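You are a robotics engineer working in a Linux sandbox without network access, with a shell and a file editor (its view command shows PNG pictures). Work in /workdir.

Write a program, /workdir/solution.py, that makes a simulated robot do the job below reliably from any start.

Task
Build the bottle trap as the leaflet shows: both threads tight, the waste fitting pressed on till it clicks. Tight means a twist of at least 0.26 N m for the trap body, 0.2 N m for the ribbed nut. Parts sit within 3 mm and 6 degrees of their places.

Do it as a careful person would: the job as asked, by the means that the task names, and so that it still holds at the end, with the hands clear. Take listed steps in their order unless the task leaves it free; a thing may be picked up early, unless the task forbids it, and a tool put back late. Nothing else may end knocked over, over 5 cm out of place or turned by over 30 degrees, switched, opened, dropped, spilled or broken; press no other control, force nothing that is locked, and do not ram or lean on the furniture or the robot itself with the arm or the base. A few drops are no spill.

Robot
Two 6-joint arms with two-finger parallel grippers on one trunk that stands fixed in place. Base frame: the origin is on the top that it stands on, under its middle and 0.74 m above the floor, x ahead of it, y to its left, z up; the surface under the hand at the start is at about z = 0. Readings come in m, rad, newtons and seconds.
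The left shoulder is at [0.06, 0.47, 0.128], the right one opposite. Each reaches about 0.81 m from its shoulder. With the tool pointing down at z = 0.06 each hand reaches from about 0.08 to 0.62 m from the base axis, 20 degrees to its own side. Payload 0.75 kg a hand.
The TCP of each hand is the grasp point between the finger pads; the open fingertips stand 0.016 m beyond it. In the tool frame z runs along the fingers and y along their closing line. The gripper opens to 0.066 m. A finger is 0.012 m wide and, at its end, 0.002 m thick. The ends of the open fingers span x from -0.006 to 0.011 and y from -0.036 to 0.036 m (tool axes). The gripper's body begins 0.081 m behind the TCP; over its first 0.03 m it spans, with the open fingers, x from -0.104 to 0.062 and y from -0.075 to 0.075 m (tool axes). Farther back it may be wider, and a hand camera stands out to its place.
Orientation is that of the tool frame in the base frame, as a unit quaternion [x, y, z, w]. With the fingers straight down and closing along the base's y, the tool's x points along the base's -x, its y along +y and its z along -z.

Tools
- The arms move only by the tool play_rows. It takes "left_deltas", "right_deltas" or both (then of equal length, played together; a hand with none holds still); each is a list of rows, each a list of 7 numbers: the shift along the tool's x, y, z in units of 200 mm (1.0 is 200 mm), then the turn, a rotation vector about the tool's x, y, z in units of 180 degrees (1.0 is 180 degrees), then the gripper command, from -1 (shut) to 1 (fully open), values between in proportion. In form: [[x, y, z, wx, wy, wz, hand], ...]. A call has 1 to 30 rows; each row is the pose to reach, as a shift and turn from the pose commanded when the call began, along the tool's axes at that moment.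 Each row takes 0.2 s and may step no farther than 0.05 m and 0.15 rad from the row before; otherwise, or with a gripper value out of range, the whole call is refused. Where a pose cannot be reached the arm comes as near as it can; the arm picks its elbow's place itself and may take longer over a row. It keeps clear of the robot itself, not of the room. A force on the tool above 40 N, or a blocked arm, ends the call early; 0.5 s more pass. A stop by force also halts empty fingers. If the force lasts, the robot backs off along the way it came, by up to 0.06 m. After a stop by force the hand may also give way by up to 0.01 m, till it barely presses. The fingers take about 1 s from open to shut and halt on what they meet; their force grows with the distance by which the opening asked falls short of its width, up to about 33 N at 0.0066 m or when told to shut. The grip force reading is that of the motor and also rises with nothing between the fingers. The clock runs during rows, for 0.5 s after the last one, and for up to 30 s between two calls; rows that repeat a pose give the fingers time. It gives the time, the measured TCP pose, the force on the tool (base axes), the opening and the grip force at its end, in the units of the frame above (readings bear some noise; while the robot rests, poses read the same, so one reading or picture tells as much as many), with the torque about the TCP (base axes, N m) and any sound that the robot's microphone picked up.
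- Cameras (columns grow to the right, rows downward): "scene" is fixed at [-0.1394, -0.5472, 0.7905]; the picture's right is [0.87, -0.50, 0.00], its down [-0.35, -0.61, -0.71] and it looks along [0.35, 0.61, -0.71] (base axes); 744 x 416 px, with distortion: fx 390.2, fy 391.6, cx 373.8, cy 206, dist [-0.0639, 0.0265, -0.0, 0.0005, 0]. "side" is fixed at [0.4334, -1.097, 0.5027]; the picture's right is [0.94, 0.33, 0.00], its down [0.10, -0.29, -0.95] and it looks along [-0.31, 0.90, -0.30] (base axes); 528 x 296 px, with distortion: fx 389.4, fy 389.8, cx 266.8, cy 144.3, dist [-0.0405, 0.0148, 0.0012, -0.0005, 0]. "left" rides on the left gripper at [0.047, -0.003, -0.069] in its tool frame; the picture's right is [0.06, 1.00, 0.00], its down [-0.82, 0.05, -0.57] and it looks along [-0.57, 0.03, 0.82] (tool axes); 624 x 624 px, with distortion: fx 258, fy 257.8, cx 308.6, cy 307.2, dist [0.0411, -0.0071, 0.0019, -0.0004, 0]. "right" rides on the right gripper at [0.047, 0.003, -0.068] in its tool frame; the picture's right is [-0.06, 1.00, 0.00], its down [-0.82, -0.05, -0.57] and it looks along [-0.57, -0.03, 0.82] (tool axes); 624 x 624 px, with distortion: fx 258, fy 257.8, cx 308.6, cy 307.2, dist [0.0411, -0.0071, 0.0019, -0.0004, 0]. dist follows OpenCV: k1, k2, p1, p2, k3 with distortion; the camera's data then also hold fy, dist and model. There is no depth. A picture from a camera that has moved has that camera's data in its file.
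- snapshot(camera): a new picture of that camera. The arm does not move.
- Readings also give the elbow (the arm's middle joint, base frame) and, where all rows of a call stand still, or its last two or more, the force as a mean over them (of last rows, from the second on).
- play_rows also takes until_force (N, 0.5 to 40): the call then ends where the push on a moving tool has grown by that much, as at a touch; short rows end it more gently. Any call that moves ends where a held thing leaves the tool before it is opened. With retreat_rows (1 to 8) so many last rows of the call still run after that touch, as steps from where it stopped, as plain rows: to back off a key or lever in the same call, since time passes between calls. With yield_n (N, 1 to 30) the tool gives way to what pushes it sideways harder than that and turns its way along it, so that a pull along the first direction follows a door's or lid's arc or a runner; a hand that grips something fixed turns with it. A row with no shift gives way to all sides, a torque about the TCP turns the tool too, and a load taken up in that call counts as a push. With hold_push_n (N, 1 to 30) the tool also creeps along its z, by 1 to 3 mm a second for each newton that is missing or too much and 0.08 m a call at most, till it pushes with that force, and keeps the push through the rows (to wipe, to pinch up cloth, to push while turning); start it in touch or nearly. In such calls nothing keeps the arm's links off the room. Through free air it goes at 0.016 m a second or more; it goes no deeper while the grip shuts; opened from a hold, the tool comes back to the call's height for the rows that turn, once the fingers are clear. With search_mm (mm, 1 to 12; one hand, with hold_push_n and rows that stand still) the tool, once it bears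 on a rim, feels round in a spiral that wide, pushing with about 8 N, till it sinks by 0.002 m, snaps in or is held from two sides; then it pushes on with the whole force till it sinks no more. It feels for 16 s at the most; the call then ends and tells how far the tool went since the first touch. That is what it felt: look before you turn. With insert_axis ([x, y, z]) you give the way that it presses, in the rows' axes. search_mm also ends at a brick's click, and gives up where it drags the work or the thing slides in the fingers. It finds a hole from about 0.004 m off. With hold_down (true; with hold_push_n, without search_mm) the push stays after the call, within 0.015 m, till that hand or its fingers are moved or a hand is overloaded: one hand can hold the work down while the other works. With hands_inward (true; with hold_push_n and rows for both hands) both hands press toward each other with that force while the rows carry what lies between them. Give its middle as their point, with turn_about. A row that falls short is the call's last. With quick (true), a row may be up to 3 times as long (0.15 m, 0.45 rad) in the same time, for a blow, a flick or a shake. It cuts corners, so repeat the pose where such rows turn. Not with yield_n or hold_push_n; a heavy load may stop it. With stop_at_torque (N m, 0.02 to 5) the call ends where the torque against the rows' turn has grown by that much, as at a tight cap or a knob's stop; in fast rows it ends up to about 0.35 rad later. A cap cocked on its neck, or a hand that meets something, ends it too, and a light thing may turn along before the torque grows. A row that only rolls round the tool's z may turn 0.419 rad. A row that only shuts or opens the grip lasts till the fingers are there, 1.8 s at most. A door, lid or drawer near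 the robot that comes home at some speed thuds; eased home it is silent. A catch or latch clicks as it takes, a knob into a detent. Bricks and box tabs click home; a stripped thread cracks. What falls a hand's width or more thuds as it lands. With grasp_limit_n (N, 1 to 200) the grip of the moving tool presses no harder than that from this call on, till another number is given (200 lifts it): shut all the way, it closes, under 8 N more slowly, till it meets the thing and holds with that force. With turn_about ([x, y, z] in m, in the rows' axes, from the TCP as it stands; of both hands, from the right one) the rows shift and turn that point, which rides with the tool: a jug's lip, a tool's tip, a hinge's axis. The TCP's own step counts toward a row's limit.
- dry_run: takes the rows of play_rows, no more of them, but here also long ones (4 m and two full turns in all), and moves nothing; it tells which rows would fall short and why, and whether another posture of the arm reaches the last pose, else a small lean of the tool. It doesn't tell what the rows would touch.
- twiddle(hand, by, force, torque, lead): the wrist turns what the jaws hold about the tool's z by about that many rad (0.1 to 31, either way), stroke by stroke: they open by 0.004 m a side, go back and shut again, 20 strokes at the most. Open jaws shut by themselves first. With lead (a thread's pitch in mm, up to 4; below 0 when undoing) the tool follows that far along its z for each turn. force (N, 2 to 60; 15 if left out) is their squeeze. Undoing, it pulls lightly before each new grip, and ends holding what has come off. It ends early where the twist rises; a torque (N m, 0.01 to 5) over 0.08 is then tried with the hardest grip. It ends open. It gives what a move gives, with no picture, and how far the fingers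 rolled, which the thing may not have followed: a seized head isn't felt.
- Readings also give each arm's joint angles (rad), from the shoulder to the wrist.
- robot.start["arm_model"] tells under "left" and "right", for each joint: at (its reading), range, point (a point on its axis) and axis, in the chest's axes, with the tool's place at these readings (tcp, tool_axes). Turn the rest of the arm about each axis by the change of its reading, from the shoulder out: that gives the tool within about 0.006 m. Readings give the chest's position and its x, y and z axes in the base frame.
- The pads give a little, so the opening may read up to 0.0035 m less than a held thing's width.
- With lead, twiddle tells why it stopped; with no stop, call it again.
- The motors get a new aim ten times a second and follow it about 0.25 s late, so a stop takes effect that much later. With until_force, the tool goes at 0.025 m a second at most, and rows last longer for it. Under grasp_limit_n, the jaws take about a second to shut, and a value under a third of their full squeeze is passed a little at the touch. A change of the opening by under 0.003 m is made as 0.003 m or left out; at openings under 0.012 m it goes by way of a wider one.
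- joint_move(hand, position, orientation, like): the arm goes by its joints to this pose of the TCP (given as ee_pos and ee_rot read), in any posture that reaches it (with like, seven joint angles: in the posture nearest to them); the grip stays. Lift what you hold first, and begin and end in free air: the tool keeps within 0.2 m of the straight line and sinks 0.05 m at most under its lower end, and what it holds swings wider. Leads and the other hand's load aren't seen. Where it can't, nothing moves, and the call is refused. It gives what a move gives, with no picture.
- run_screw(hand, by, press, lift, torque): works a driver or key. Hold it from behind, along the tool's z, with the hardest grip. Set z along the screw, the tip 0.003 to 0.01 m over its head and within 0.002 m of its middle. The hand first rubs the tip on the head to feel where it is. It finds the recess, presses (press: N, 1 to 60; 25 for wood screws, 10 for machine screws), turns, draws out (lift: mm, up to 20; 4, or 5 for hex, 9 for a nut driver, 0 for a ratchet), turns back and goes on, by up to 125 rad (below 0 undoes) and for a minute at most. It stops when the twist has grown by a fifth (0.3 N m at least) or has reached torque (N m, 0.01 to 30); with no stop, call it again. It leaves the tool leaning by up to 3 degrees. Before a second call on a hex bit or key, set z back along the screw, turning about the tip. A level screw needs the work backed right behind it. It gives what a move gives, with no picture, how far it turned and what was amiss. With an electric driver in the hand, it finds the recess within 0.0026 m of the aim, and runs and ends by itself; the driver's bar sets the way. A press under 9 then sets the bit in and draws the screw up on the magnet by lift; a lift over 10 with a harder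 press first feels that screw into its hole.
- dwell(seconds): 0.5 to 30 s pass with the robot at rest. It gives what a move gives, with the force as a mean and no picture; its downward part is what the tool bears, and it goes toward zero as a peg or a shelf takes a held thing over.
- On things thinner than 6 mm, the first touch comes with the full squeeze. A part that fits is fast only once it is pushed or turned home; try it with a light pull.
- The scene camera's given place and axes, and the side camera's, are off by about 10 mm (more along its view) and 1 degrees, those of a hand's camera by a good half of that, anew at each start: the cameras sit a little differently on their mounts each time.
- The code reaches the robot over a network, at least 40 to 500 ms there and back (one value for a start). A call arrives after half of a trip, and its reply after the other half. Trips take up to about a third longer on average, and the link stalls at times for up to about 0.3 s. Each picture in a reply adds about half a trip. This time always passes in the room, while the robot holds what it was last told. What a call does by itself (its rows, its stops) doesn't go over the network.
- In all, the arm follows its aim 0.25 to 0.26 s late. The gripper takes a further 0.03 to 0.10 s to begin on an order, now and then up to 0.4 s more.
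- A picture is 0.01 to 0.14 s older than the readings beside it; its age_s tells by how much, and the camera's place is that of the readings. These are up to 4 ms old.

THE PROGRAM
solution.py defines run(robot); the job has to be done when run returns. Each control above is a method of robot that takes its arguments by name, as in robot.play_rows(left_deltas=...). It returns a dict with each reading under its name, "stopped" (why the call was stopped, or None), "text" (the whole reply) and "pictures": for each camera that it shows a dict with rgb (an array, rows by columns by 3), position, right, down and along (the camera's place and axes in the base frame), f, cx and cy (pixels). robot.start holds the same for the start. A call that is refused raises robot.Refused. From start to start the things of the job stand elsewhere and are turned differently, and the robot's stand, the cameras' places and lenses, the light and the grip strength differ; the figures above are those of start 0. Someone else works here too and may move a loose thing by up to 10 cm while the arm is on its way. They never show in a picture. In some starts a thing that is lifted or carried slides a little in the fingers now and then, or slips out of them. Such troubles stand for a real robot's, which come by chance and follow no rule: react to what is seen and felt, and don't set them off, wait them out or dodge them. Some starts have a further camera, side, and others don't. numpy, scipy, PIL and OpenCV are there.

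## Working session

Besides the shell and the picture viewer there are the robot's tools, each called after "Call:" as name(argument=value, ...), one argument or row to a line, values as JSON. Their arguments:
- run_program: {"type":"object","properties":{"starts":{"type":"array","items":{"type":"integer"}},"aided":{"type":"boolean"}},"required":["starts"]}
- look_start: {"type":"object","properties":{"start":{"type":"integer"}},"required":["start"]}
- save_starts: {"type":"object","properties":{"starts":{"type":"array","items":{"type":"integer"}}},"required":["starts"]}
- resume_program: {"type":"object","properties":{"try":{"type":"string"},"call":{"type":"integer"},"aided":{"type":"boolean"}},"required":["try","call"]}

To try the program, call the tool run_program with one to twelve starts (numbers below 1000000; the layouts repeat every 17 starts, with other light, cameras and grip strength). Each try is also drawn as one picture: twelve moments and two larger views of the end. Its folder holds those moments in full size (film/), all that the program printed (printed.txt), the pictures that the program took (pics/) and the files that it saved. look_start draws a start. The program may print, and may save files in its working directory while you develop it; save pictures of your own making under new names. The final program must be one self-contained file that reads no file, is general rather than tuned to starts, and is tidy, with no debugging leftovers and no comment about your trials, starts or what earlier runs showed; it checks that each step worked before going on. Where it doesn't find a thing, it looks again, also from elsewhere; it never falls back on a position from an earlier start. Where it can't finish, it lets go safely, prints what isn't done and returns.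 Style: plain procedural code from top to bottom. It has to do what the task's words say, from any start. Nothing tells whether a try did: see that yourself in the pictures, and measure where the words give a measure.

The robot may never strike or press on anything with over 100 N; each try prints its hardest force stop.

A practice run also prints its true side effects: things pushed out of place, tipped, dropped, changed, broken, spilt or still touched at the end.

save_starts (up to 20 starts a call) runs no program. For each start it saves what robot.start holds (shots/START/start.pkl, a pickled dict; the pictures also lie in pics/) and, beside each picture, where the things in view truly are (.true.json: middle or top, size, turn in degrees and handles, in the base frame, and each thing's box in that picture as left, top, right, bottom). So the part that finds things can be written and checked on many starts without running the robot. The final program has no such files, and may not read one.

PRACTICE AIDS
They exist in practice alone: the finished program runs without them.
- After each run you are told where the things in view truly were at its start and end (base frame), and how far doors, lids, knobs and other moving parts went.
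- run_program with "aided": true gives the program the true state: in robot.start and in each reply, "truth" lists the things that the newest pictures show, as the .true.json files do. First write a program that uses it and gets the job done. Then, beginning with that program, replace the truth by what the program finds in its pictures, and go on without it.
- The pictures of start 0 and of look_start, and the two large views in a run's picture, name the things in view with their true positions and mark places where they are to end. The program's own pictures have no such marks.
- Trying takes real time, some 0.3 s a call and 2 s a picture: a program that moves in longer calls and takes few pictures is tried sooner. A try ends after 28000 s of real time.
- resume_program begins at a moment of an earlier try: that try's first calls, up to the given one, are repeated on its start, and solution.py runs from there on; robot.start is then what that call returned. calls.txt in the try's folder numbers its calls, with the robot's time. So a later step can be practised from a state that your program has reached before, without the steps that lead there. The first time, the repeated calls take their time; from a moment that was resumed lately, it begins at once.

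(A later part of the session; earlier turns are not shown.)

```bash
cd /workdir; cat dev/arm.py dev/room.py
```

```text
import cv2
import numpy as np
from scipy.spatial import cKDTree
from scipy.spatial.transform import Rotation

HANDS = ('left', 'right')
UP = np.array([0.0, 0.0, 1.0])

# ---------------------------------------------------------------- the arms

SHOULDER = {'left': np.array([0.06, 0.47, 0.128]), 'right': np.array([0.06, -0.47, 0.128])}
AXES = np.array([[0, 0, 1], [0, 1, 0], [0, 1, 0], [0, 0, 1], [0, 1, 0], [0, 0, 1.0]])
LINKS = np.array([[0, 0, 0], [0.05955, 0, 0.3], [0, 0, 0.3], [0, 0, 0], [0, 0, 0], [0, 0, 0.1998]])
SIGNS = {'left': np.array([-1, 1, 1, -1, 1, -1]), 'right': np.ones(6)}
LIMITS = np.array([[-3.0, -1.78, 0.06, -3.0, -1.8, -3.0], [3.0, 1.2, 3.05, 3.0, 2.17, 3.0]])
STIFFNESS = 300.0

S = {}


def need(condition, complaint):
    if not condition:
        raise RuntimeError(complaint)


def turn(vector):
    return cv2.Rodrigues(np.asarray(vector, float))[0]


def turn_of(matrix):
    return Rotation.from_matrix(matrix).as_rotvec()


def other(hand):
    return HANDS[hand == 'left']


def chain(hand, q):
    """Place, axes and Jacobian of the tool at these joint angles."""
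    p, R, points, axes = SHOULDER[hand], np.eye(3), [], []
    for axis, link, angle in zip(AXES, LINKS, q):
        points.append(p)
        axes.append(R @ axis)
        R = R @ turn(axis * angle)
        p = p + R @ link
    axes = np.array(axes)
    return p, R, np.vstack([np.cross(axes, p - np.array(points)).T, axes.T])


def truly(hand, q):
    """The same for joint readings, put right by the calibration."""
    p, R, J = chain(hand, q + S['cal'][hand][:6])
    return p + S['cal'][hand][12:], R, J


def solve(hand, p, R, q):
    """Joint readings, near q, at which the tool truly has this pose."""
    for _ in range(60):
        c, Rc, J = truly(hand, q)
        miss = np.r_[p - c, turn_of(R @ Rc.T)]
        if np.abs(miss).max() < 1e-6:
            break
        step = np.linalg.solve(J.T @ J + 1e-6 * np.eye(6), J.T @ miss)
        q = q + step / max(1, np.abs(step).max() / 0.3)
    return q


def joints(hand):
    """The joint readings, refined by the more finely read tool pose."""
    now = S['now']
    q = np.array(now[hand + '_joint angles'])[[0, 1, 3, 4, 5, 6]] * SIGNS[hand]
    p, R, J = chain(hand, q)
    miss = np.r_[now[hand + '_ee_pos'] - p, turn_of(Rotation.from_quat(now[hand + '_ee_rot']).as_matrix() @ R.T)]
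    weight = np.repeat([1e4, 1e3], 3)
    rows = np.vstack([J * weight[:, None], 2e3 * np.eye(6)])
    return q + np.linalg.lstsq(rows, np.r_[miss * weight, np.zeros(6)], rcond=None)[0]


def pose(hand):
    return truly(hand, joints(hand))[:2]


def bearing(hand, p):
    return np.arctan2(p[1] - SHOULDER[hand][1], p[0] - SHOULDER[hand][0])


def down(yaw, pitch=0.0, lean=0.0):
    """Fingers down, the camera looking toward yaw; pitch swings the fingers that way, lean to its left."""
    return turn([0, 0, yaw]) @ turn([lean, 0, 0]) @ turn([0, -pitch, 0]) @ np.diag([-1.0, 1.0, -1.0])


def wrap(angle, period=2 * np.pi):
    return (angle + period / 2) % period - period / 2


def posture(hand, p, R):
    """Joint readings for a pose, with the elbow up and the forearm unrolled."""
    wrist = p - LINKS[5, 2] * R[:, 2]
    toward = bearing(hand, wrist)
    out, high = np.linalg.norm((wrist - SHOULDER[hand])[:2]), wrist[2] - SHOULDER[hand][2]
    bend, crank = 2 * np.arccos(min(np.hypot(out, high) / 0.606, 0.999)), np.arctan2(LINKS[1, 0], LINKS[1, 2])
    rise = np.arctan2(out, high) - bend / 2
    pitch = np.pi - np.arctan2(R[:2, 2] @ [np.cos(toward), np.sin(toward)], -R[2, 2])
    roll = wrap(toward + np.pi / 2 - np.arctan2(R[1, 1], R[0, 1]))
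    return solve(hand, p, R, np.array([toward, rise - crank, bend + crank, 0.0, pitch - rise - bend, roll]))


def call(name, **arguments):
    reply = getattr(S['robot'], name)(**arguments)
    if 'left_ee_pos' in reply:
        S['now'] = reply
    return reply


def slack(q):
    """By how much each joint trails its aim: the sag under its load, and the play that friction leaves."""
    elbow = 0.05955 * np.cos(q[1]) + 0.3 * np.sin(q[1])
    load = 7.4 * elbow + 11.3 * (elbow + 0.3 * np.sin(q[1] + q[2])) + 0.7 * np.sin(q[1] + q[2] + q[4])
    return 1e-3 * np.array([0, -3.3 - 3.1 * load, -6.5, 0, 0, 0]), 1e-3 * np.array([2.7, 7 + 2 * abs(load), 7.8, 2.6, 3.5, 3.5])


def rows_for(hand, aims):
    p0, R0, _ = chain(hand, S['aim'][hand])
    poses = [chain(hand, aim) for aim in aims]
    return {hand + '_deltas': [[*(R0.T @ (p - p0) / 0.2), *(turn_of(R0.T @ R) / np.pi), S['grip'][hand]] for p, R, _ in poses]}


def play(hand, aims):
    reply = call('play_rows', **rows_for(hand, aims))
    S['aim'][hand] = aims[-1]
    S['snapped'] |= 'snap' in reply['text'] or 'click' in reply['text']
    if reply['stopped'] or 'out of reach' in reply['text']:
        S['adrift'] = set(HANDS)
        raise RuntimeError(f'the {hand} arm was stopped: {reply["stopped"] or "out of reach"}')


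def sync(hand):
    """Where the commanded pose isn't known, make it so by commanding the one that the arm has."""
    if hand in S['adrift']:
        S['adrift'].remove(hand)
        q = joints(hand)
        S['aim'][hand] = q + slack(q)[0]
        p, R, _ = chain(hand, S['aim'][hand])
        try:
            call('joint_move', hand=hand, position=list(p), orientation=list(Rotation.from_matrix(R).as_quat()),
                 like=list(S['now'][hand + '_joint angles']))
        except S['robot'].Refused:
            S['adrift'].add(hand)


def follow(hand, path):
    """Play a path of joint angles, each aim set ahead by the joint's sag and friction."""
    sync(hand)
    for first in range(0, len(path), 28):
        part = path[first:first + 28]
        q = joints(hand)
        sag, band = slack(q)
        lead = np.clip((S['aim'][hand] - q - sag) / band, -2.0, 2.0)
        way = np.abs(part[-1] - q)
        edge = np.clip(0.75 + way / 0.04, 0, 1)
        aims = []
        for goal in part:
            sense = np.sign(goal - q)
            moving = (np.abs(goal - q) > 0.3e-3) & (way > 0.8e-3)
            lead = np.where(moving & (lead * sense < edge), sense * edge, lead)
            lead = np.where(way > 0.02, np.clip(lead, -1, 1), lead)
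            sag, band = slack(goal)
            aims.append(goal + sag + lead * band)
            q = goal
        play(hand, aims + aims[-1:] * 2)


def line(hand, p, R, step=0.025):
    """Move the tool along a straight line."""
    p0, R0 = pose(hand)
    spin = turn_of(R0.T @ R)
    count = int(max(np.linalg.norm(p - p0) / step, np.linalg.norm(spin) / 0.11)) + 1
    path = [joints(hand)]
    for share in np.arange(1, count + 1) / count:
        path.append(solve(hand, p0 + (p - p0) * share, R0 @ turn(spin * share), path[-1]))
    follow(hand, path[1:])


def rise(hand, height):
    p, R = pose(hand)
    line(hand, p + UP * height, R, 0.01)


def swing(hand, goal):
    """Move by the joints to these joint readings."""
    q = joints(hand)
    poses = [chain(hand, q + (goal - q) * share) for share in np.linspace(0, 1, 21)]
    pace = max(max(np.linalg.norm(b[0] - a[0]) / 0.03, np.linalg.norm(turn_of(a[1].T @ b[1])) / 0.115)
               for a, b in zip(poses, poses[1:]))
    count = int(20 * pace) + 1
    follow(hand, [q + (goal - q) * k / count for k in range(1, count + 1)])


def nudge(hand, step):
    """Move only the joints that step names, and leave all of them at ease."""
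    sync(hand)
    q = joints(hand)
    sag, band = slack(q)
    rows = int(abs(step[1]) / 0.006) + 1
    push = [q + step * k / rows + sag + np.sign(step) * band for k in range(1, rows + 1)]
    play(hand, push + push[-1:] * 2 + [q + step + sag] * 2)


def placed(hand, point=np.zeros(3)):
    """Where a point of the tool's frame is, and how it moves with each joint."""
    p, R, J = truly(hand, joints(hand))
    return p + R @ point, J[:3] + np.cross(J[3:].T, R @ point).T


def settle(hand, point, goal, gap=0.0, within=0.0006):
    """Work a point of the tool's frame to where the shoulder alone would lower it by gap onto the goal.

    The wrist does the fine work, since the other joints stick.
    """
    R = pose(hand)[1]
    for count in range(14):
        p, J = placed(hand, point)
        drop, *wrist = np.linalg.solve(J[:, [1, 3, 4]], goal - p)
        aside, high = np.linalg.norm(J[:2, 3:5] @ wrist), -J[2, 1] * drop - gap
        slow = 1 + max(count - 7, 0) / 5
        if aside < within * slow and abs(high) < max(0.0008, gap / 3) * slow:
            return
        if aside > 0.004:
            line(hand, goal + J[:, 1] * gap / J[2, 1] - R @ point, R, 0.004)
        else:
            step = np.array([0, -high / J[2, 1] * (abs(high) >= max(0.0008, gap / 3)), 0, *wrist, 0])
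            step[3:5] *= np.abs(step[3:5]) * 0.2 > within / 2
            nudge(hand, step)
    raise RuntimeError(f'the {hand} hand does not get to its place')


def sink(hand, depth):
    """Lower the tool by the shoulder alone, which keeps its line best; gives what it fell short by."""
    goal = pose(hand)[0][2] - depth
    for extra in (0, 0.001, 0.002, 0.004):
        p, J = placed(hand)
        if p[2] - goal < 0.001:
            break
        nudge(hand, np.eye(6)[1] * (goal - extra - p[2]) / J[2, 1])
    return pose(hand)[0][2] - goal


def ease(hand, height=0.002):
    """Lift the tool a little by the shoulder alone."""
    nudge(hand, np.eye(6)[1] * height / placed(hand)[1][2, 1])


def press(hand, force):
    """Aim so far beyond where the tool is that it pushes down with about this force; 0 sets the arm at ease."""
    sync(hand)
    q = joints(hand)
    sag, band = slack(q)
    aim = q + sag + np.eye(6)[1] * band[1] * (force > 0)
    aim[1:3] -= force * placed(hand)[1][2, 1:3] / STIFFNESS
    play(hand, [S['aim'][hand] + (aim - S['aim'][hand]) * min(k / 3, 1) for k in range(1, 6)])


def roll(hand, angle):
    count = int(abs(angle) / 0.3) + 1
    play(hand, [S['aim'][hand] + np.eye(6)[5] * angle * min(k / count, 1) for k in range(1, count + 3)])


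def twist(hand):
    """The torque with which the hand turns the work about the tool's z."""
    return -float(np.dot(S['now'][hand + '_wrist_torque'], pose(hand)[1][:, 2]))


def fingers(hand, width):
    grip = float(np.clip(width / 0.033 - 1, -1, 1))
    if grip != S['grip'][hand]:
        S['grip'][hand] = grip
        play(hand, [S['aim'][hand]] * 6)


def opening(hand):
    return S['now'][hand + '_grip_width']


# ---------------------------------------------------------------- getting about

SIDE = {'left': 1, 'right': -1}
GIRTH = {name: 1e-3 * max(r for r, _ in section) for name, section in SECTIONS.items()}


def box(x, y, z):
    steps = [np.linspace(*span, max(2, int((span[1] - span[0]) / 0.014) + 1)) for span in (x, y, z)]
    return np.array(np.meshgrid(*steps)).reshape(3, -1).T


def hand_points(width):
    """Points on the fingers, the gripper's body, the cameras and the wrist, in the tool's frame."""
    tip = np.array([[-0.002, 0, 0.016], [0.009, 0, 0.016], [-0.002, 0.003, 0.016], [0.009, 0.003, 0.016]])
    knuckle = np.array([[-0.027, 0.005, -0.05], [0.03, 0.005, -0.05], [-0.02, 0.032, -0.05], [0.03, 0.032, -0.05]])
    finger = np.vstack([np.linspace(tip, knuckle, 8).reshape(-1, 3), box((-0.025, 0.028), (0.005, 0.036), (-0.08, -0.05))])
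    finger += [0, width / 2, 0]
    return np.vstack([finger, finger * [1, -1, 1], box((-0.035, 0.035), (-0.075, 0.075), (-0.11, -0.081)),
                      box((-0.104, -0.04), (-0.024, 0.024), (-0.13, -0.09)), box((0.035, 0.064), (-0.02, 0.02), (-0.09, -0.063)),
                      box((-0.035, 0.035), (-0.035, 0.035), (-0.23, -0.125))])


def shell(name):
    """Points on a part's outside."""
    angles = np.radians(np.arange(0, 360, 30))
    return np.vstack([carry(inner, np.c_[GIRTH[piece] * np.cos(angles), GIRTH[piece] * np.sin(angles), np.full(12, z)])
                      for piece, inner in PIECES[name] for z in np.linspace(0, HEIGHT[piece], 6)])


def burden(hand, width):
    """Points on the hand and on what it holds, in the tool's frame."""
    if hand not in S['held']:
        return hand_points(width)
    name, T = S['held'][hand]
    return np.vstack([hand_points(width), carry(T, shell(name))])


def gaps(points, but=()):
    """How far these points stay from the mast, from the places where the leaflet may lean, and from each part."""
    x, y, z = points.T
    found = [np.hypot(x, y) - np.where(z < 0.1, 0.05, 0.03), np.maximum(0.2 + 0.4 * z - np.abs(x - 0.115), np.abs(y) - 0.34)]
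    for name, T in S['things'].items():
        for piece, inner in PIECES[name] if name not in but else []:
            local = carry(np.linalg.inv(T @ inner), points)
            beyond = np.c_[np.hypot(local[:, 0], local[:, 1]) - GIRTH[piece], np.abs(local[:, 2] - HEIGHT[piece] / 2) - HEIGHT[piece] / 2]
            found.append(np.linalg.norm(np.maximum(beyond, 0), axis=1) + np.minimum(beyond.max(1), 0))
    return np.min(found, axis=1)


def clearance(points, but=()):
    return gaps(points, but).min()


def arm_points(hand):
    """Points round an arm's links and on its hand, as it stands."""
    T = frame(*pose(hand))
    links = np.linspace([SHOULDER[hand], S['now'][hand + '_elbow']], [S['now'][hand + '_elbow'], carry(T, -LINKS[5])], 12)
    sleeve = 0.045 * np.r_[np.eye(3), -np.eye(3)]
    return np.vstack([(links.reshape(-1, 1, 3) + sleeve).reshape(-1, 3), carry(T, burden(hand, opening(hand)))])


def off_trays(p):
    """How far a place lies outside the trays (below 0 on one of them)."""
    return min((np.abs(carry(np.linalg.inv(T), p)[:2]) - TRAY[:2]).max() for T in S['trays'].values())


def reachable(hand, p, R):
    q = posture(hand, p, R)
    return bool((q > LIMITS[0]).all() and (q < LIMITS[1]).all() and np.linalg.norm(truly(hand, q)[0] - p) < 1e-4)


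def passable(hand, path):
    """Whether the arm can follow this path of joint readings clear of the robot itself."""
    sync(hand)
    rows = np.array(rows_for(hand, path)[hand + '_deltas'])
    for before, row in zip(rows, rows[1:]):
        if np.linalg.norm(row[3:6] - before[3:6]) > 1:
            row[3:6] *= 1 - 2 / np.linalg.norm(row[3:6])
    text = call('dry_run', **{hand + '_deltas': rows.tolist()})['text']
    if 'fall short' in text: print('   dry', mm(truly(hand, path[-1])[0]), text[:38], text[text.find('('):][:120])  #D
    return 'fall short' not in text


def route(hand, p, R, lift=0.0):
    """A way up, across and down by at least lift to a pose, as postures; None where there is none.

    It goes no higher than it takes to keep as clear of everything as at its ends, and round the mast if need be.
    """
    if not (reachable(hand, p, R) and reachable(hand, p + UP * lift, R)):
        return None
    p0, R0 = pose(hand)
    points, neighbour = burden(hand, opening(hand)), cKDTree(arm_points(other(hand)))

    def margins(path):
        swept = np.vstack([carry(frame(*truly(hand, q)[:2]), points) for q in path])
        return np.r_[gaps(swept), swept[:, 2].min() - 0.015, neighbour.query(swept, distance_upper_bound=0.05)[0].min() - 0.015]

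    def spaced(way):
        counts = [3, *[24 // (len(way) - 3)] * (len(way) - 3), 3]
        return np.vstack([np.linspace(a, b, count + 1)[1:] for a, b, count in zip(way, way[1:], counts)])

    first, last, ways = joints(hand), posture(hand, p, R), []
    wanted = np.minimum(np.minimum(margins([first]), margins([last])) - 0.003, 0.022)
    for height in np.arange(min(p0[2], p[2], 0.3), 0.31, 0.015):
        ends = [np.r_[end[:2], max(end[2], height)] for end in (p0, p + UP * lift)]
        if ways and not (reachable(hand, ends[0], R0) and reachable(hand, ends[1], R)):
            break
        a, b = solve(hand, ends[0], R0, first), posture(hand, ends[1], R)
        middle, axes, _ = truly(hand, (a + b) / 2)
        hubs = [np.array([0.2, np.clip(y, -0.25, 0.25), middle[2]]) for y in (middle[1], max(p0[1], p[1], key=abs))]
        for detour in [[], *([posture(hand, hub, axes)] for hub in hubs if reachable(hand, hub, axes))]:
            way = [first, a, *detour, b, last]
            lack = np.maximum(wanted - margins(spaced(way)), 0)
            ways.append((max(lack[0] / 2, lack[1:].max()) + 0.015 * height + 0.001 * len(detour), lack, way))
            if lack[0] < 0.002:
                break
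        if lack.max() < 0.002:
            break
    for _, lack, way in sorted(ways, key=lambda option: option[0])[:3]:
        if passable(hand, spaced(way)):
            if lack.max() > 0.006 or len(way) > 4: print('   route', hand, len(way), 'lack', mm(lack), mm(p), 'height', mm(truly(hand, way[1])[0][2]))  #D
            return way[1:]
    return None


def travel(hand, p, R, way=None):
    way = way or route(hand, p, R)
    need(way, f'a place is beyond the {hand} arm')
    top, axes, _ = truly(hand, way[0])
    if top[2] > pose(hand)[0][2] + 0.001:
        line(hand, top, axes)
    for q in way[1:-1]:
        swing(hand, q)
    if truly(hand, way[-2])[0][2] > p[2] + 0.001:
        line(hand, p, R)


def visit(hand, p, yaw=0.0, pitch=0.0, lean=0.0):
    """Go to a place above the parts, if it can be reached; the angles are in degrees, yaw counted from the arm's bearing."""
    p = np.array(p, float)
    R = down(bearing(hand, p) + SIDE[hand] * np.radians(yaw), np.radians(pitch), SIDE[hand] * np.radians(lean))
    way = route(hand, p, R)
    if way:
        travel(hand, p, R, way)
    return bool(way)


def park(hand):
    p = np.array([0.2, SIDE[hand] * 0.45, 0.3])
    if np.linalg.norm(pose(hand)[0] - p) > 0.02:
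        travel(hand, p, down(bearing(hand, p)))


def views_from(hand, spot, stations):
    """Look from each station: x and y (to the hand's own side) from the spot, height, and the angles of visit."""
    return [look(hand) for x, y, z, *angles in stations if visit(hand, [spot[0] + x, spot[1] + SIDE[hand] * y, z], *angles)]


# ---------------------------------------------------------------- keeping track of the parts

SURE = 0.45


def calibrate_on_tray(hand):
    """Calibrate one arm on the tray beside it; gives the views, a picture of the fingers alone and the tray's pose."""
    views = views_from(hand, [0.14, SIDE[hand] * 0.23], [(0, 0, 0.28, 0), (0, 0, 0.26, -85), (0, 0, 0.26, 85)])
    need(views, f'the {hand} hand does not get above its tray')
    tray = max((find_tray(view) for view in views), key=lambda guess: guess[0])[1]
    views += views_from(hand, tray[:2, 3], [(0.02, -0.03, 0.2, 165, -10), (-0.02, 0.09, 0.2, 0, 15), (0.07, 0.02, 0.21, 0, 0, -25),
                                            (-0.06, 0.02, 0.21, 0, 0, 25), (0, -0.04, 0.24, 0, -25), (0, -0.17, 0.2, 0)])
    shadow = {hand: dict(views[0], rgb=np.uint8(np.sort([view['rgb'] for view in views], 0)[-3:].mean(0)))}
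    calibrate([], shadow, {}, [45, 30, 15, 8, 4, 2])
    guesses = [find_tray(view) for view in views[:3]]
    best = int(np.argmax([match for match, _ in guesses]))
    views.insert(0, views.pop(best))
    tray = {hand: guesses[best][1]}
    for count in (1, 2, 3, 4, 6, len(views)):
        calibrate(views[:count], shadow, tray, [30, 20, 10, 4] if count < 4 else [15, 6, 3])
    park(hand)
    return views, shadow, tray


def survey():
    """Calibrate both arms and find all parts."""
    views, shadows, trays = [], {}, {}
    S.update(things={}, lost={}, cal={hand: np.zeros(15) for hand in HANDS})
    for hand in HANDS:
        rise(hand, max(0.3 - pose(hand)[0][2], 0))
    for hand in HANDS:
        park(hand)
    for hand in HANDS:
        seen, shadow, tray = calibrate_on_tray(hand)
        views += seen
        shadows.update(shadow)
        trays.update(tray)
    calibrate(views, shadows, trays, [15, 8, 4, 2])
    for name in ('ring', 'washer', 'nut', 'cup', 'tube', 'fitting', 'body', 'strainer'):
        T, share = find(name, views, S['things'])
        print('  found', name, mm(T[:3, 3]), round(T[2, 2], 2), round(share, 2))  #D
        if share > SURE:
            S['things'][name] = T
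        else:
            lose(name, BENCH)
    for hand in HANDS:
        views += views_from(hand, S['things'].get('cup', frame(BENCH))[:2, 3], [
            (0, 0.01, 0.22, 0), (0.02, 0, 0.14, 90), (0.02, 0, 0.14, -90), (0, 0.02, 0.13, 0), (0, 0.05, 0.17, 0, 30), (0, 0.01, 0.19, 165)])
        park(hand)
    things = {**trays, **S['things']}
    shares = calibrate(views, shadows, things, [6, 3, 2])
    S['trays'], S['things'] = {hand: things.pop(hand) for hand in HANDS}, things
    S['bare'] = [np.r_[T[:2, 3], FLOOR] for name, T in things.items() if name in ('nut', 'fitting', 'strainer') and off_trays(T[:3, 3]) < -0.025]
    print('  shares', np.round(np.percentile([s for s in shares if s], [10, 50, 90]), 2))  #D
    need(np.median([share for share in shares if share]) > SURE, 'the cameras do not agree on the trays')


def lose(name, place):
    S['things'].pop(name, None)
    S['lost'][name] = place


def nearest_hand(p):
    return HANDS[int(p[1] < 0)]


def seek(name):
    """Look for a part that has gone, first round its last place and then all over the table."""
    views = []
    S['seeks'] += 1
    for spot in (S['lost'].pop(name), BENCH + [0, 0.04, 0], BENCH - [0, 0.04, 0], *(T[:3, 3] for T in S['trays'].values())):
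        hand = nearest_hand(spot)
        spot = np.clip(spot[:2], [0.13, -0.3], [0.22, 0.3])
        skew = 17 * (S['seeks'] % 3 - 1)
        views += views_from(hand, spot, [(0, 0.03, 0.25, skew), (0.03, 0.03, 0.24, 80 + skew), (0.03, 0.03, 0.24, skew - 80),
                                         (0, 0.08, 0.22, skew, 20), (0, -0.02, 0.25, skew, -25)])
        park(hand)
        T, share = find(name, views[-10:], S['things'])
        print('  sought', name, mm(T[:3, 3]), round(T[2, 2], 2), round(share, 2))  #D
        if share > SURE:
            S['things'][name] = T
            return


def around(name, view):
    """The parts that may hide this one in the view."""
    held = [(part, frame(*pose(hand)) @ T) for hand, (part, T) in S['held'].items()]
    return [(part, T) for part, T in [*S['things'].items(), *held] if part != name]


def sight(name, view, span=0.008):
    """Put a part's place right by this view."""
    T = S['things'][name]
    if T[2, 2] < 0.9:
        spread = [0.002, 0.002, 0.001, 0.04, 0.04, 0.06]
    else:
        tilt = 0.015 * (name == 'stack' and bool(S['steady']))
        spread = [0.002, 0.002, 0.0005, tilt, tilt, 0.1 * (name in ('body', 'stack'))]
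    P, share = locate(name, [T], view, (span, span, 0), spread, around(name, view))
    print('   sight', name, mm(P[:3, 3]), 'moved', mm(P[:3, 3] - T[:3, 3]), 'tilt', np.degrees(P[:2, 2]).round(1), round(share, 2))  #D
    if share < SURE:
        lose(name, T[:3, 3])
    need(share >= SURE, f'the {name} is not where it was')
    S['things'][name] = P


def check_neighbours(name, view):
    """Make sure that the parts round this one, as far as the view shows them, are where they were."""
    eye = np.linalg.inv(camera(view))
    for part, T in list(S['things'].items()):
        others = around(part, view)
        if part == name or (part == 'stack' and S['steady']) or np.linalg.norm(T[:3, 3] - S['things'][name][:3, 3]) > 0.2:
            continue
        if len(part_outline(view, part, eye @ T, [(thing, eye @ P) for thing, P in others])[1]) > 60:
            if refine(part, T, [view], (0.002, 0.002, 0.001, 0, 0, 0), others=others)[1] < 0.2:
                lose(part, T[:3, 3])
                raise RuntimeError(f'the {part} is not where it was')


def inspect(hand, view):
    """See how the part sits in the fingers; tells whether it is there."""
    name, T = S['held'][hand]
    spread = (0.002, 0.002, 0.002, 0.05, 0.05, 0.05)
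    P, share = locate(name, [T], view, (0.004, 0.004, 0.004), spread, held=True)
    if name in HUE:
        level, plain = locate(name, [T], view, (0.004, 0.004, 0.004), (0.002, 0.002, 0.002, 0, 0, 0), held=True)
        if plain > share - 0.08:
            P, share = level, plain
    if share < SURE:
        pad = frame(PAD)
        pivoted = [pad @ frame(0, turn([0, angle, 0])) @ np.linalg.inv(pad) @ T for angle in np.arange(-0.45, 0.5, 0.1)]
        P, share = locate(name, pivoted, view, (0.006, 0.002, 0.008), spread, held=True)
    print('   held', name, mm(P[:3, 3]), 'tilt', np.degrees(P[:2, 2]).round(1), 'moved', mm(P[:3, 3] - T[:3, 3]), 'w', opening(hand), round(share, 2))  #D
    if share >= SURE:
        S['held'][hand] = name, P
    return share >= SURE


def join(name, level):
    """Count the part as a piece of the stack, with its base at this level; with None, no longer."""
    S['stack'] = {part: z for part, z in {**S['stack'], name: level}.items() if z is not None}
    PIECES['stack'] = [(piece, frame(UP * z) @ inner) for part, z in S['stack'].items() for piece, inner in PIECES[part]]
    HEIGHT['stack'] = max(z + HEIGHT[part] for part, z in S['stack'].items())


def upright(T):
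    return frame(T[:3, 3], turn(UP * np.arctan2(T[1, 0], T[0, 0])))


def rest_of_stack(name):
    return [(part, S['things']['stack'] @ frame(UP * level)) for part, level in S['stack'].items() if part != name]


def gauge(name, view, span=0.004, aside=0.0):
    """The pose of one piece of the stack, fitted by itself, and the share of its outline that was found."""
    T, others = S['things']['stack'] @ frame(UP * S['stack'][name]), rest_of_stack(name)
    free = 0.0004 + aside / 2
    P, share = locate(name, [T], view, (aside, aside, span), (free, free, 0.003, 0, 0, 0.1 * (name == 'body')), others)
    print('   gauge', name, mm(P[:3, 3]), 'moved', mm(P[:3, 3] - T[:3, 3]), round(share, 2), name in HUE and tint(name, P, [view], others))  #D
    return P, share * (name not in HUE or tint(name, P, [view], others))
```

```bash
cd /workdir; cat dev/job.py
```

```text
# ---------------------------------------------------------------- taking and carrying

BENCH = np.array([0.165, 0.0, 0.0])
PAD = np.array([0.003, 0.0, 0.008])
WIDE = 0.066

# How a standing part is taken: the TCP's height over its base, and the width that the fingers meet.
GRIPS = {'cup': (0.036, 0.056), 'ring': (0.0165, 0.003), 'body': (0.081, 0.0386), 'tube': (0.095, 0.0322),
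         'washer': (0.017, 0.003), 'nut': (0.02, 0.049), 'fitting': (0.044, 0.056), 'strainer': (0.027, 0.013)}
# How a lying part is taken: where along its axis, the width there, and the tool's leans in degrees.
TIPS = {'body': (0.0745, 0.0386, (10, 20, 30)), 'tube': (0.1, 0.0322, (10, 20, 30, 40)), 'fitting': (0.034, 0.0466, (35, 45)),
        'cup': (0.024, 0.056, (45,)), 'nut': (0.015, 0.049, (45,))}


def best_grip(hand, name, goal, options):
    """Of these axes and points of the tool, those with the most room round the hand when the point comes down on the goal."""
    def merit(option):
        R, point = option
        points = carry(frame(goal - R @ point, R), hand_points(WIDE))
        room = min(clearance(points + UP * lift, [name]) for lift in (0, 0.03, 0.06))
        return min(room, 0.02) - 0.002 * abs(wrap(np.arctan2(-R[1, 0], -R[0, 0]) - bearing(hand, goal)))
    for R, point in sorted(options, key=merit, reverse=True):
        if route(hand, goal - R @ point, R, 0.06):
            print('   axes', name, 'yaw', round(np.degrees(wrap(np.arctan2(-R[1, 0], -R[0, 0]) - bearing(hand, goal)))), 'z', R[:, 2], 'merit', mm(merit((R, point))))  #D
            return R, point
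    raise RuntimeError(f'the {hand} hand cannot get at the {name}')


def grasp(hand, name, options, station, width):
    """Bring a point of the tool to this station on the part's axis, shut the fingers and lift the part."""
    def goal():
        return carry(S['things'][name], UP * station)

    R, point = best_grip(hand, name, goal(), options)
    top = carry(S['things'][name], shell(name))[:, 2].max()
    fingers(hand, WIDE)
    travel(hand, np.r_[(goal() - R @ point)[:2], top + 0.04], R)
    view = look(hand)
    sight(name, view)
    neighbours(name, view)  #D
    check_neighbours(name, view)
    line(hand, np.r_[(goal() - R @ point)[:2], max(goal()[2], top + 0.016) + 0.008], R)
    sight(name, look(hand), 0.003)
    fingers(hand, 0.016 if name in HUE else WIDE)
    line(hand, goal() - R @ point, R, 0.004)
    settle(hand, point, goal())
    T = np.linalg.inv(frame(*pose(hand))) @ S['things'][name]
    T[1, 3] += point[1] - carry(T, UP * station)[1]
    fingers(hand, 0)
    rep(hand, 'shut')  #D
    need(-0.006 < opening(hand) - width < 0.004, f'the fingers did not meet the {name}')
    S['held'][hand] = name, T
    del S['things'][name]
    rise(hand, 0.03)
    need(inspect(hand, look(hand)), f'the {name} is not in the fingers')


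def take(hand, name):
    """Take a standing part from above; a rubber ring, which would go oval, by its wall where that overhangs the tray's rib."""
    p = S['things'][name][:3, 3]
    yaws, points = bearing(hand, p) + np.radians(np.arange(-120, 121, 10)), [np.zeros(3)]
    if name in HUE:
        points = [np.array([0.0035, side * 1e-3 * np.mean(SECTIONS[name], 0)[0], 0]) for side in (-1, 1)]
        tray = S['trays'][nearest_hand(p)]
        yaws = [yaw for yaw in yaws if p[2] < (FLOOR + RIB) / 2 or abs(wrap(yaw - np.arctan2(tray[1, 1], tray[0, 1]), np.pi)) < 0.6]
    grasp(hand, name, [(down(yaw), point) for yaw in yaws for point in points], *GRIPS[name])


def tool_for(hand, target, yaw=0.0):
    """The tool's pose that puts the held part's base and axis on those of the target."""
    T = S['held'][hand][1]
    R = down(bearing(hand, target[:3, 3]) + yaw)
    axis = R @ T[:3, 2]
    R = turn(np.cross(axis, target[:3, 2]) / np.sinc(np.arccos(min(axis @ target[:3, 2], 1)) / np.pi)) @ R
    return target[:3, 3] - R @ T[:3, 3], R


def free_place(hand, wish):
    """A bare spot near the wish, and the hand's yaw, for standing the held part with room all round."""
    name = S['held'][hand][0]
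    points, options = burden(hand, WIDE), []
    grid = [BENCH + [x, y, 0] for x in np.arange(-0.1, 0.13, 0.02) for y in np.arange(-0.16, 0.17, 0.02)]
    for spot in [spot for spot in grid if off_trays(spot) > 0.04] + S['bare']:
        room = min(clearance(spot[None] + UP * 0.02) - 0.045, clearance(spot[None] + UP * 0.13) - 0.075)
        for yaw in np.radians(np.arange(-160, 161, 20)) if room > 0 else []:
            gap = min(clearance(carry(frame(*tool_for(hand, frame(spot), yaw)), points)), room, 0.025)
            options.append((gap - 0.03 * np.linalg.norm(spot - wish) - 0.003 * abs(yaw), spot, yaw))
    options = [option for option in sorted(options, key=lambda option: -option[0]) if reachable(hand, *tool_for(hand, frame(option[1]), option[2]))]
    for merit, spot, yaw in options[:40]:
        if route(hand, *tool_for(hand, frame(spot), yaw), 0.05):
            print('   place', mm(spot), round(np.degrees(yaw)), mm(merit))  #D
            return spot, yaw
    raise RuntimeError(f'there is no room to set the {name} down')


def let_go(hand):
    """Open the fingers, no wider than the place of the part allows."""
    name, _ = S['held'].pop(hand)
    fingers(hand, {'ring': 0.014, 'washer': 0.014, 'strainer': 0.025}.get(name, WIDE))


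def set_down(hand, spot, yaw):
    """Stand the held part on a spot and lift the hand off it."""
    travel(hand, *tool_for(hand, frame(spot + UP * 0.015), yaw))
    inspect(hand, look(hand))
    name, T = S['held'][hand]
    line(hand, *tool_for(hand, frame(spot + UP * 0.003), yaw), 0.003)
    sink(hand, placed(hand, T[:3, 3])[0][2] - spot[2] + 0.001)
    T = frame(*pose(hand)) @ T
    S['things'][name] = upright(frame(np.r_[T[:2, 3], spot[2]], T[:3, :3]))
    let_go(hand)
    rise(hand, spot[2] + HEIGHT[name] + 0.03 - pose(hand)[0][2])


def tip_up(name):
    """Take a lying part across its axis, swing it upright and stand it on a free spot."""
    T = S['things'][name]
    need(name in TIPS, f'the {name} has fallen over')
    station, width, leans = TIPS[name]
    hand, heading = nearest_hand(T[:3, 3]), np.arctan2(T[1, 2], T[0, 2])
    options = [down(heading, -np.radians(lean)) for lean in leans]
    options += [down(heading + np.pi, np.radians(lean)) for lean in leans if lean >= 30]
    grasp(hand, name, [(R, PAD) for R in options], station, width)
    set_down(hand, *free_place(hand, BENCH + [0.06, SIDE[hand] * 0.1, 0]))


def ready(name):
    """See to it that the places of the parts are known, and that this one stands upright."""
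    for part in list(S['lost']):
        seek(part)
    for part in ('stack', name) if S['stack'] else (name,):
        if part not in S['things'] and part not in S['stack']:
            lose(part, BENCH)
            raise RuntimeError(f'the {part} is nowhere to be seen')
    if name in S['things'] and S['things'][name][2, 2] < 0.9:
        tip_up(name)


# ---------------------------------------------------------------- holding the stack still

def lookout(hand, p):
    """The pose, drawn in toward the shoulder, from which the hand swings level to face this place."""
    R = down(bearing(hand, p))
    return np.r_[SHOULDER[hand][:2] - 0.15 * R[:2, 0], 0.27], R


def steady(hand, T, height, tilt):
    """Take the stack, which has the pose T, from the side and this high above its base."""
    def room(R):
        points = carry(frame(carry(T, UP * height), R), hand_points(WIDE))
        return min(clearance(points, ['stack']), clearance(points - 0.06 * R[:, 2], ['stack']), 0.015)

    p = carry(T, UP * height)
    R = max((down(bearing(hand, p) + yaw, np.pi / 2 - tilt) for yaw in (0, 0.15, -0.15, 0.3, -0.3, 0.45, -0.45)), key=room)
    fingers(hand, WIDE)
    travel(hand, *lookout(hand, p))
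    S['steady'] = hand
    swing(hand, posture(hand, p - 0.13 * R[:, 2] + UP * 0.05, R))
    line(hand, p - 0.055 * R[:, 2], R, 0.015)
    view = look(hand)
    P, share = locate('stack', [T], view, (0.006, 0.006, 0.003), (0.002, 0.002, 0.002, 0.01, 0.01, 0.1), around('stack', view))
    print('   side', mm(P[:3, 3]), 'moved', mm(P[:3, 3] - T[:3, 3]), 'tilt', np.degrees(P[:2, 2]).round(1), round(share, 2), 'room', mm(room(R)))  #D
    need(share > SURE - 0.1, 'the stack is not where it was')
    p = carry(P, UP * height)
    line(hand, p, R, 0.008)
    for _ in range(5):
        at, J = placed(hand)
        miss = (p - at) @ R[:, 1]
        if abs(miss) < 0.0006:
            break
        nudge(hand, np.eye(6)[3] * miss / (J[:, 3] @ R[:, 1]))
    press(hand, 0)
    print('   side miss', mm((p - placed(hand)[0]) @ R))  #D
    fingers(hand, 0)
    rep(hand, 'steady')  #D
    need(0.048 < opening(hand) < 0.06, 'the fingers did not meet the stack')


def withdraw():
    """Take the steadying hand off the stack."""
    hand = S['steady']
    if hand:
        fingers(hand, WIDE)
        p, R = pose(hand)
        beyond = np.linalg.norm((p - SHOULDER[hand])[:2]) - 0.35
        if beyond > 0.08:
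            line(hand, p - 0.05 * R[:, 2], R, 0.01)
        if beyond > 0.02:
            line(hand, p - beyond * R[:, 2] + UP * 0.05, R)
        swing(hand, posture(hand, *lookout(hand, p)))
        S['steady'] = None
        if 'stack' in S['things']:
            S['things']['stack'] = upright(S['things']['stack'])
        park(hand)


# ---------------------------------------------------------------- putting parts on

# Levels of a part's base on the stack: where it has to be lined up, where it comes to rest, and where it is home.
LEVELS = {'ring': (0.048, 0.047, 0.036), 'body': (0.048, 0.046, 0.04), 'tube': (0.118, 0.049, 0.0482),
          'washer': (0.1732, 0.172, 0.1207), 'nut': (0.154, 0.112, 0.1055), 'fitting': (0.1732, 0.1535, 0.151),
          'strainer': (0.195, 0.1815, 0.181)}
STROKE = 2.85
FREE_RUN = 11.5
TIGHT = 0.58


def on_stack(level):
    return S['things']['stack'] @ frame(UP * level)


def offer(hand, level, yaw):
    """Look at the held part and at the stack together, and line the part up just above this level."""
    above = HEIGHT['stack'] + 0.014
    p, R = tool_for(hand, on_stack(above), yaw)
    travel(hand, p - R[:, 0] * 0.045, R)
    view = look(hand)
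    need(inspect(hand, view), f'the {S["held"][hand][0]} is not in the fingers')
    sight('stack', view)
    line(hand, *tool_for(hand, on_stack(above - 0.002), yaw))
    line(hand, *tool_for(hand, on_stack(level + 0.004), yaw), 0.004)
    settle(hand, S['held'][hand][1][:3, 3], on_stack(level)[:3, 3], 0.003, 0.0004)


def insert(hand):
    """Lower the held part onto the stack until it rests there."""
    name = S['held'][hand][0]
    entry, rest, _ = LEVELS[name]
    yaw = SIDE[hand] * np.pi / 2 * ('body' in S['stack'])

    def over(level):
        return placed(hand, S['held'][hand][1][:3, 3])[0][2] - on_stack(level)[2, 3]

    for _ in range(3):
        offer(hand, entry, yaw)
        tell(name, 'cup', 'tube')  #D
        short = sink(hand, over(max(rest, entry - 0.008)))
        print('   entered', mm(short), mm(over(rest)))  #D
        if short < 0.003 and over(rest) > 0.002:
            line(hand, *tool_for(hand, on_stack(rest), yaw), 0.004)
            sink(hand, over(rest))
        print('   rests', mm(over(rest))); rep(hand)  #D
        if over(rest) < 0.003:
            return
        line(hand, *tool_for(hand, on_stack(HEIGHT['stack'] + 0.012), yaw), 0.004)
    raise RuntimeError(f'the {name} does not go on')


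def bring(name, hand=None):
    """Put a part on the stack, unless it is there already, and keep hold of it; gives the hand."""
    ready(name)
    if 'tube' in S['stack']:
        hand = other(S['holder'])
        if not S['steady']:
            park(hand)
            steady(S['holder'], S['things']['stack'], 0.085, 0.0)
    if name not in S['stack']:
        hand = S['hand'] = hand or nearest_hand(S['things'][name][:3, 3])
        if not S['steady']:
            park(other(hand))
        take(hand, name)
        insert(hand)
        if name == 'body':
            R = pose(hand)[1] @ S['held'][hand][1][:3, :3]
            S['things']['stack'][:3, :3] = turn(UP * np.arctan2(R[1, 0], R[0, 0]))
        join(name, LEVELS[name][1])
    return S['hand']


def hover(hand, yaw=0.0):
    """Lift the hand off the stack and look down on it."""
    if hand in S['held']:
        let_go(hand)
    p = on_stack(HEIGHT['stack'] + 0.03)[:3, 3]
    if np.linalg.norm((p - pose(hand)[0])[:2]) < 0.04 and p[2] > pose(hand)[0][2] + 0.003:
        rise(hand, p[2] - pose(hand)[0][2])
    fingers(hand, WIDE)
    travel(hand, p, down(bearing(hand, p) + yaw))
    view = look(hand)
    sight('stack', view)
    return view


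def touch(hand, level, width, R):
    """Set both fingertips, this far apart, down on the stack at this level; gives what they fell short by."""
    tips, goal = np.array([0.004, 0.0, 0.016]), on_stack(level)[:3, 3]
    line(hand, pose(hand)[0], R)
    fingers(hand, width)
    line(hand, goal + UP * 0.005 - R @ tips, R, 0.004)
    settle(hand, tips, goal, 0.004)
    return sink(hand, 0.004)


def push_down(hand, name, view):
    """Where a rubber ring has caught on its way, push it down, beginning at its high side; tells whether it was seen."""
    entry, _, home = LEVELS[name]
    guesses = [on_stack(level) for level in np.arange(home + 0.008, entry + 0.004, 0.008)]
    guesses += [on_stack(entry - 0.005) @ frame(0, turn([0.3 * np.cos(way), 0.3 * np.sin(way), 0])) for way in np.arange(8) * np.pi / 4]
    P, share = locate(name, guesses, view, (0.002, 0.002, 0.004), (0.002, 0.002, 0.002, 0.1, 0.1, 0), rest_of_stack(name))
    print('   caught', name, mm(P[:3, 3]), 'tilt', np.degrees(P[:2, 2]).round(1), round(share, 2))  #D
    if share < SURE - 0.1 or not tint(name, P, [view], rest_of_stack(name)):
        return False
    toward = bearing(hand, P[:3, 3])
    R = down(toward + wrap(np.arctan2(P[1, 2], P[0, 2]) + np.pi / 2 - toward, np.pi))
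    if touch(hand, entry + HEIGHT[name] - 0.002, 2 * GIRTH[name] - 0.005, R) < 0.003 and sink(hand, 0.006) < 0.003:
        line(hand, on_stack(home + HEIGHT[name] + 0.001)[:3, 3] - R @ [0.004, 0, 0.016], R, 0.004)
    fingers(hand, WIDE)
    return True


def confirm(hand, name, tolerance=0.0025):
    """Check by sight, from several sides if need be, that a part is home; one that isn't on the stack is lost."""
    join(name, LEVELS[name][2])
    seen = False
    for yaw in (0.0, 1.2, -1.2):
        view = hover(hand, yaw)
        P, share = gauge(name, view, 0.008)
        tell(name, 'cup')  #D
        if share > SURE - 0.15 and abs(P[2, 3] - on_stack(LEVELS[name][2])[2, 3]) < tolerance:
            return
        seen = push_down(hand, name, view) if name in HUE else seen or share > SURE - 0.15
    if not seen:
        join(name, None)
        lose(name, on_stack(0)[:3, 3])
    raise RuntimeError(f'the {name} is not home')


def regrip(hand, name):
    """Take the load off a part on the stack, let go, roll back, and take it again on its axis."""
    press(hand, 0)
    ease(hand)
    fingers(hand, WIDE)
    roll(hand, -STROKE - joints(hand)[5])
    P, share = gauge(name, look(hand), 0.003, 0.008 if name == 'body' else 0.004)
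    need(share > SURE - 0.15, f'the {name} is not on its thread')
    if name == 'body':
        S['things']['stack'] = upright(frame(np.r_[P[:2, 3], S['things']['stack'][2, 3]], P[:3, :3]))
    join(name, np.clip(P[2, 3] - S['things']['stack'][2, 3], *LEVELS[name][:0:-1]))
    settle(hand, np.zeros(3), np.r_[P[:2, 3], on_stack(S['stack'][name] + GRIPS[name][0])[2, 3]])
    fingers(hand, 0)
    need(-0.006 < opening(hand) - GRIPS[name][1] < 0.004, f'the fingers did not meet the {name}')


def tighten(hand, turned, new_stroke):
    """Turn the part in the fingers until the twist has risen to TIGHT, or to where the fingers slip."""
    firm = 0.0
    while turned < 2.5 * FREE_RUN:
        if joints(hand)[5] > STROKE - 0.05:
            new_stroke()
        step = min(max(FREE_RUN - turned, 0.1), 1.0, STROKE - joints(hand)[5]) if twist(hand) < 0.2 else 0.04
        roll(hand, step)
        turned += step
        firm = firm + step if twist(hand) > 0.36 else 0.0
        print(f'{turned:.2f}:{twist(hand):.2f}/{1000 * pose(hand)[0][2]:.1f}', end=' ')  #D
        if twist(hand) > TIGHT or firm > 0.35:
            print()  #D
            return press(hand, 0)
    raise RuntimeError('the thread does not come tight')


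# ---------------------------------------------------------------- the leaflet's steps

def place_cup():
    ready('cup')
    p = S['things']['cup'][:3, 3]
    if (np.abs(p - BENCH) > [0.018, 0.03, 0.003]).any() or off_trays(p) < 0.04:
        hand = nearest_hand(p)
        take(hand, 'cup')
        set_down(hand, *free_place(hand, BENCH))
        sight('cup', look(hand))
    S['things']['stack'] = S['things'].pop('cup')
    join('cup', 0.0)


def drop_in(name):
    confirm(bring(name), name)


def screw_on_body():
    """Run the body down against the table's grip on the cup, then lift both and tighten with the other hand on the cup."""
    hand = bring('body')
    if S['held'].pop(hand, None) is None:
        hover(hand)
        line(hand, on_stack(S['stack']['body'] + GRIPS['body'][0])[:3, 3], pose(hand)[1], 0.005)
        regrip(hand, 'body')
    turned = 0.0
    for _ in range(2):
        press(hand, 17)
        angle, height = STROKE - joints(hand)[5], pose(hand)[0][2]
        rep(hand, 'pressed')  #D
        roll(hand, angle)
        rep(hand, 'rolled'); print('   sunk', mm(height - pose(hand)[0][2]), round(angle, 2)); tell('body', 'cup')  #D
        turned += angle
        S['things']['stack'][:3, :3] = turn(-UP * angle) @ S['things']['stack'][:3, :3]
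        regrip(hand, 'body')
    S['held'][hand] = 'stack', np.linalg.inv(frame(*pose(hand))) @ S['things'].pop('stack')
    rise(hand, 0.07)
    press(hand, 0)
    steady(other(hand), frame(*pose(hand)) @ S['held'][hand][1], 0.017, 0.1)

    def new_stroke():
        fingers(other(hand), WIDE)
        roll(hand, -STROKE - joints(hand)[5])
        fingers(other(hand), 0)

    tighten(hand, turned, new_stroke)
    tell('body', 'cup')  #D
    fingers(other(hand), WIDE)
    roll(hand, np.sign(joints(hand)[5]) * STROKE - joints(hand)[5])
    withdraw()
    outlet = S['held'][hand][1][:2, 0]
    S['held'][hand] = 'stack', frame(UP * (LEVELS['body'][2] + GRIPS['body'][0]), down(np.arctan2(outlet[1], outlet[0]) + np.pi))
    join('body', LEVELS['body'][2])
    stand_stack(hand)
    confirm(hand, 'body', 0.002)


def stand_stack(hand):
    """Set the stack down with its outlet pointing away from the hand that is to steady it."""
    need(inspect(hand, look(hand)), 'the stack is not in the fingers')
    sides = [S['things'][name][1, 3] for name in ('washer', 'nut', 'fitting', 'strainer') if name in S['things']]
    S['holder'] = other(nearest_hand([0, sum(sides)]))
    spot = free_place(hand, BENCH)[0]
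    outlet = tool_for(hand, frame(spot))[1] @ S['held'][hand][1][:3, 0]
    set_down(hand, spot, np.clip(wrap(bearing(S['holder'], spot) - np.arctan2(outlet[1], outlet[0])), -STROKE, STROKE))


def screw_on_nut():
    hand = bring('nut')
    turned = 0.0
    if S['held'].pop(hand, None) is None:
        hover(hand)
        line(hand, on_stack(S['stack']['nut'] + GRIPS['nut'][0])[:3, 3], pose(hand)[1], 0.005)
        turned = FREE_RUN

    def new_stroke():
        regrip(hand, 'nut')
        press(hand, 4)

    new_stroke()
    tighten(hand, turned, new_stroke)
    fingers(hand, WIDE)
    confirm(hand, 'nut', 0.002)


def press_on_fitting():
    """Push on the fitting's flange with both fingertips until it clicks."""
    S['snapped'] = False
    hand = bring('fitting')
    view = hover(hand)
    P, share = gauge('fitting', view, 0.004, 0.002)
    need(share > SURE, 'the fitting is not on the tube')
    touch(hand, P[2, 3] - on_stack(0)[2, 3] + HEIGHT['fitting'] - 0.001, 0.047, pose(hand)[1])
    for force in range(5, 41, 4):
        if not S['snapped']:
            press(hand, force)
            rep(hand, f'push {force}')  #D
    press(hand, 0)
    need(S['snapped'], 'the fitting does not click')
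    confirm(hand, 'fitting')


def back_off():
    """Bring both hands, empty, to their parking places, setting down what they carry."""
    if any(name == 'stack' for name, _ in S['held'].values()):
        withdraw()
    for hand in sorted(set(HANDS) - {S['steady']}, key=lambda hand: abs(pose(hand)[0][1])):
        name = S['held'].get(hand, [None])[0]
        if name in S['stack']:
            let_go(hand)
        elif not name and S['grip'][hand] == -1:
            fingers(hand, WIDE)
        near = 'stack' in S['things'] and np.linalg.norm(pose(hand)[0][:2] - S['things']['stack'][:2, 3]) < 0.06
        lift = (HEIGHT['stack'] + 0.012 if near else 0.04) - carry(frame(*pose(hand)), burden(hand, WIDE))[:, 2].min()
        if lift > 0:
            rise(hand, lift)
        p, R = pose(hand)
        if gaps(carry(frame(p, R), burden(hand, WIDE)))[0] < 0:
            line(hand, p + 0.04 * np.r_[p[:2], 0] / np.linalg.norm(p[:2]), R)
        if hand in S['held']:
            if inspect(hand, look(hand)) or opening(hand) > 0.005:
                set_down(hand, *free_place(hand, BENCH + [0, SIDE[hand] * 0.2 * (name != 'stack'), 0]))
            else:
                lose(S['held'].pop(hand)[0], pose(hand)[0])
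                fingers(hand, WIDE)
        park(hand)
    withdraw()


def wake(robot):
    S.update(robot=robot, now=robot.start, aim={}, adrift=set(HANDS), grip=dict.fromkeys(HANDS, 1.0), snapped=False, seeks=0,
             cal={hand: np.zeros(15) for hand in HANDS}, things={}, lost={}, held={}, stack={}, steady=None)
    learn_mounts(robot.start)


STEPS = [('finding the parts', survey), ('the cup', place_cup), ('the sealing ring', lambda: drop_in('ring')),
         ('the trap body', screw_on_body), ('the dip tube', lambda: drop_in('tube')), ('the washer', lambda: drop_in('washer')),
         ('the ribbed nut', screw_on_nut), ('the waste fitting', press_on_fitting), ('the strainer', lambda: drop_in('strainer'))]


def attempt(action):
    """Do something; tells whether it went well."""
    try:
        action()
    except (RuntimeError, S['robot'].Refused) as trouble:
        print('Trouble:', trouble)
        TROUBLE(trouble)  #D
        return False
    return True


def complete(step):
    """Do a step, backing off and beginning it again where it goes wrong; tells whether it got done."""
    for _ in range(TRIES):
        if attempt(step):
            return True
        if not any(attempt(back_off) for _ in range(3)):
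            break
    return False


def run(robot):
    wake(robot)
    for index, (_, step) in enumerate(STEPS):
        if index < S.get('first', 0): continue  #D
        if not complete(step):
            print('Not done:', ', '.join(words for words, _ in STEPS[index:]))
            return
        checkpoint(str(index))  #D
    complete(back_off)
    print('The bottle trap is built.')
```

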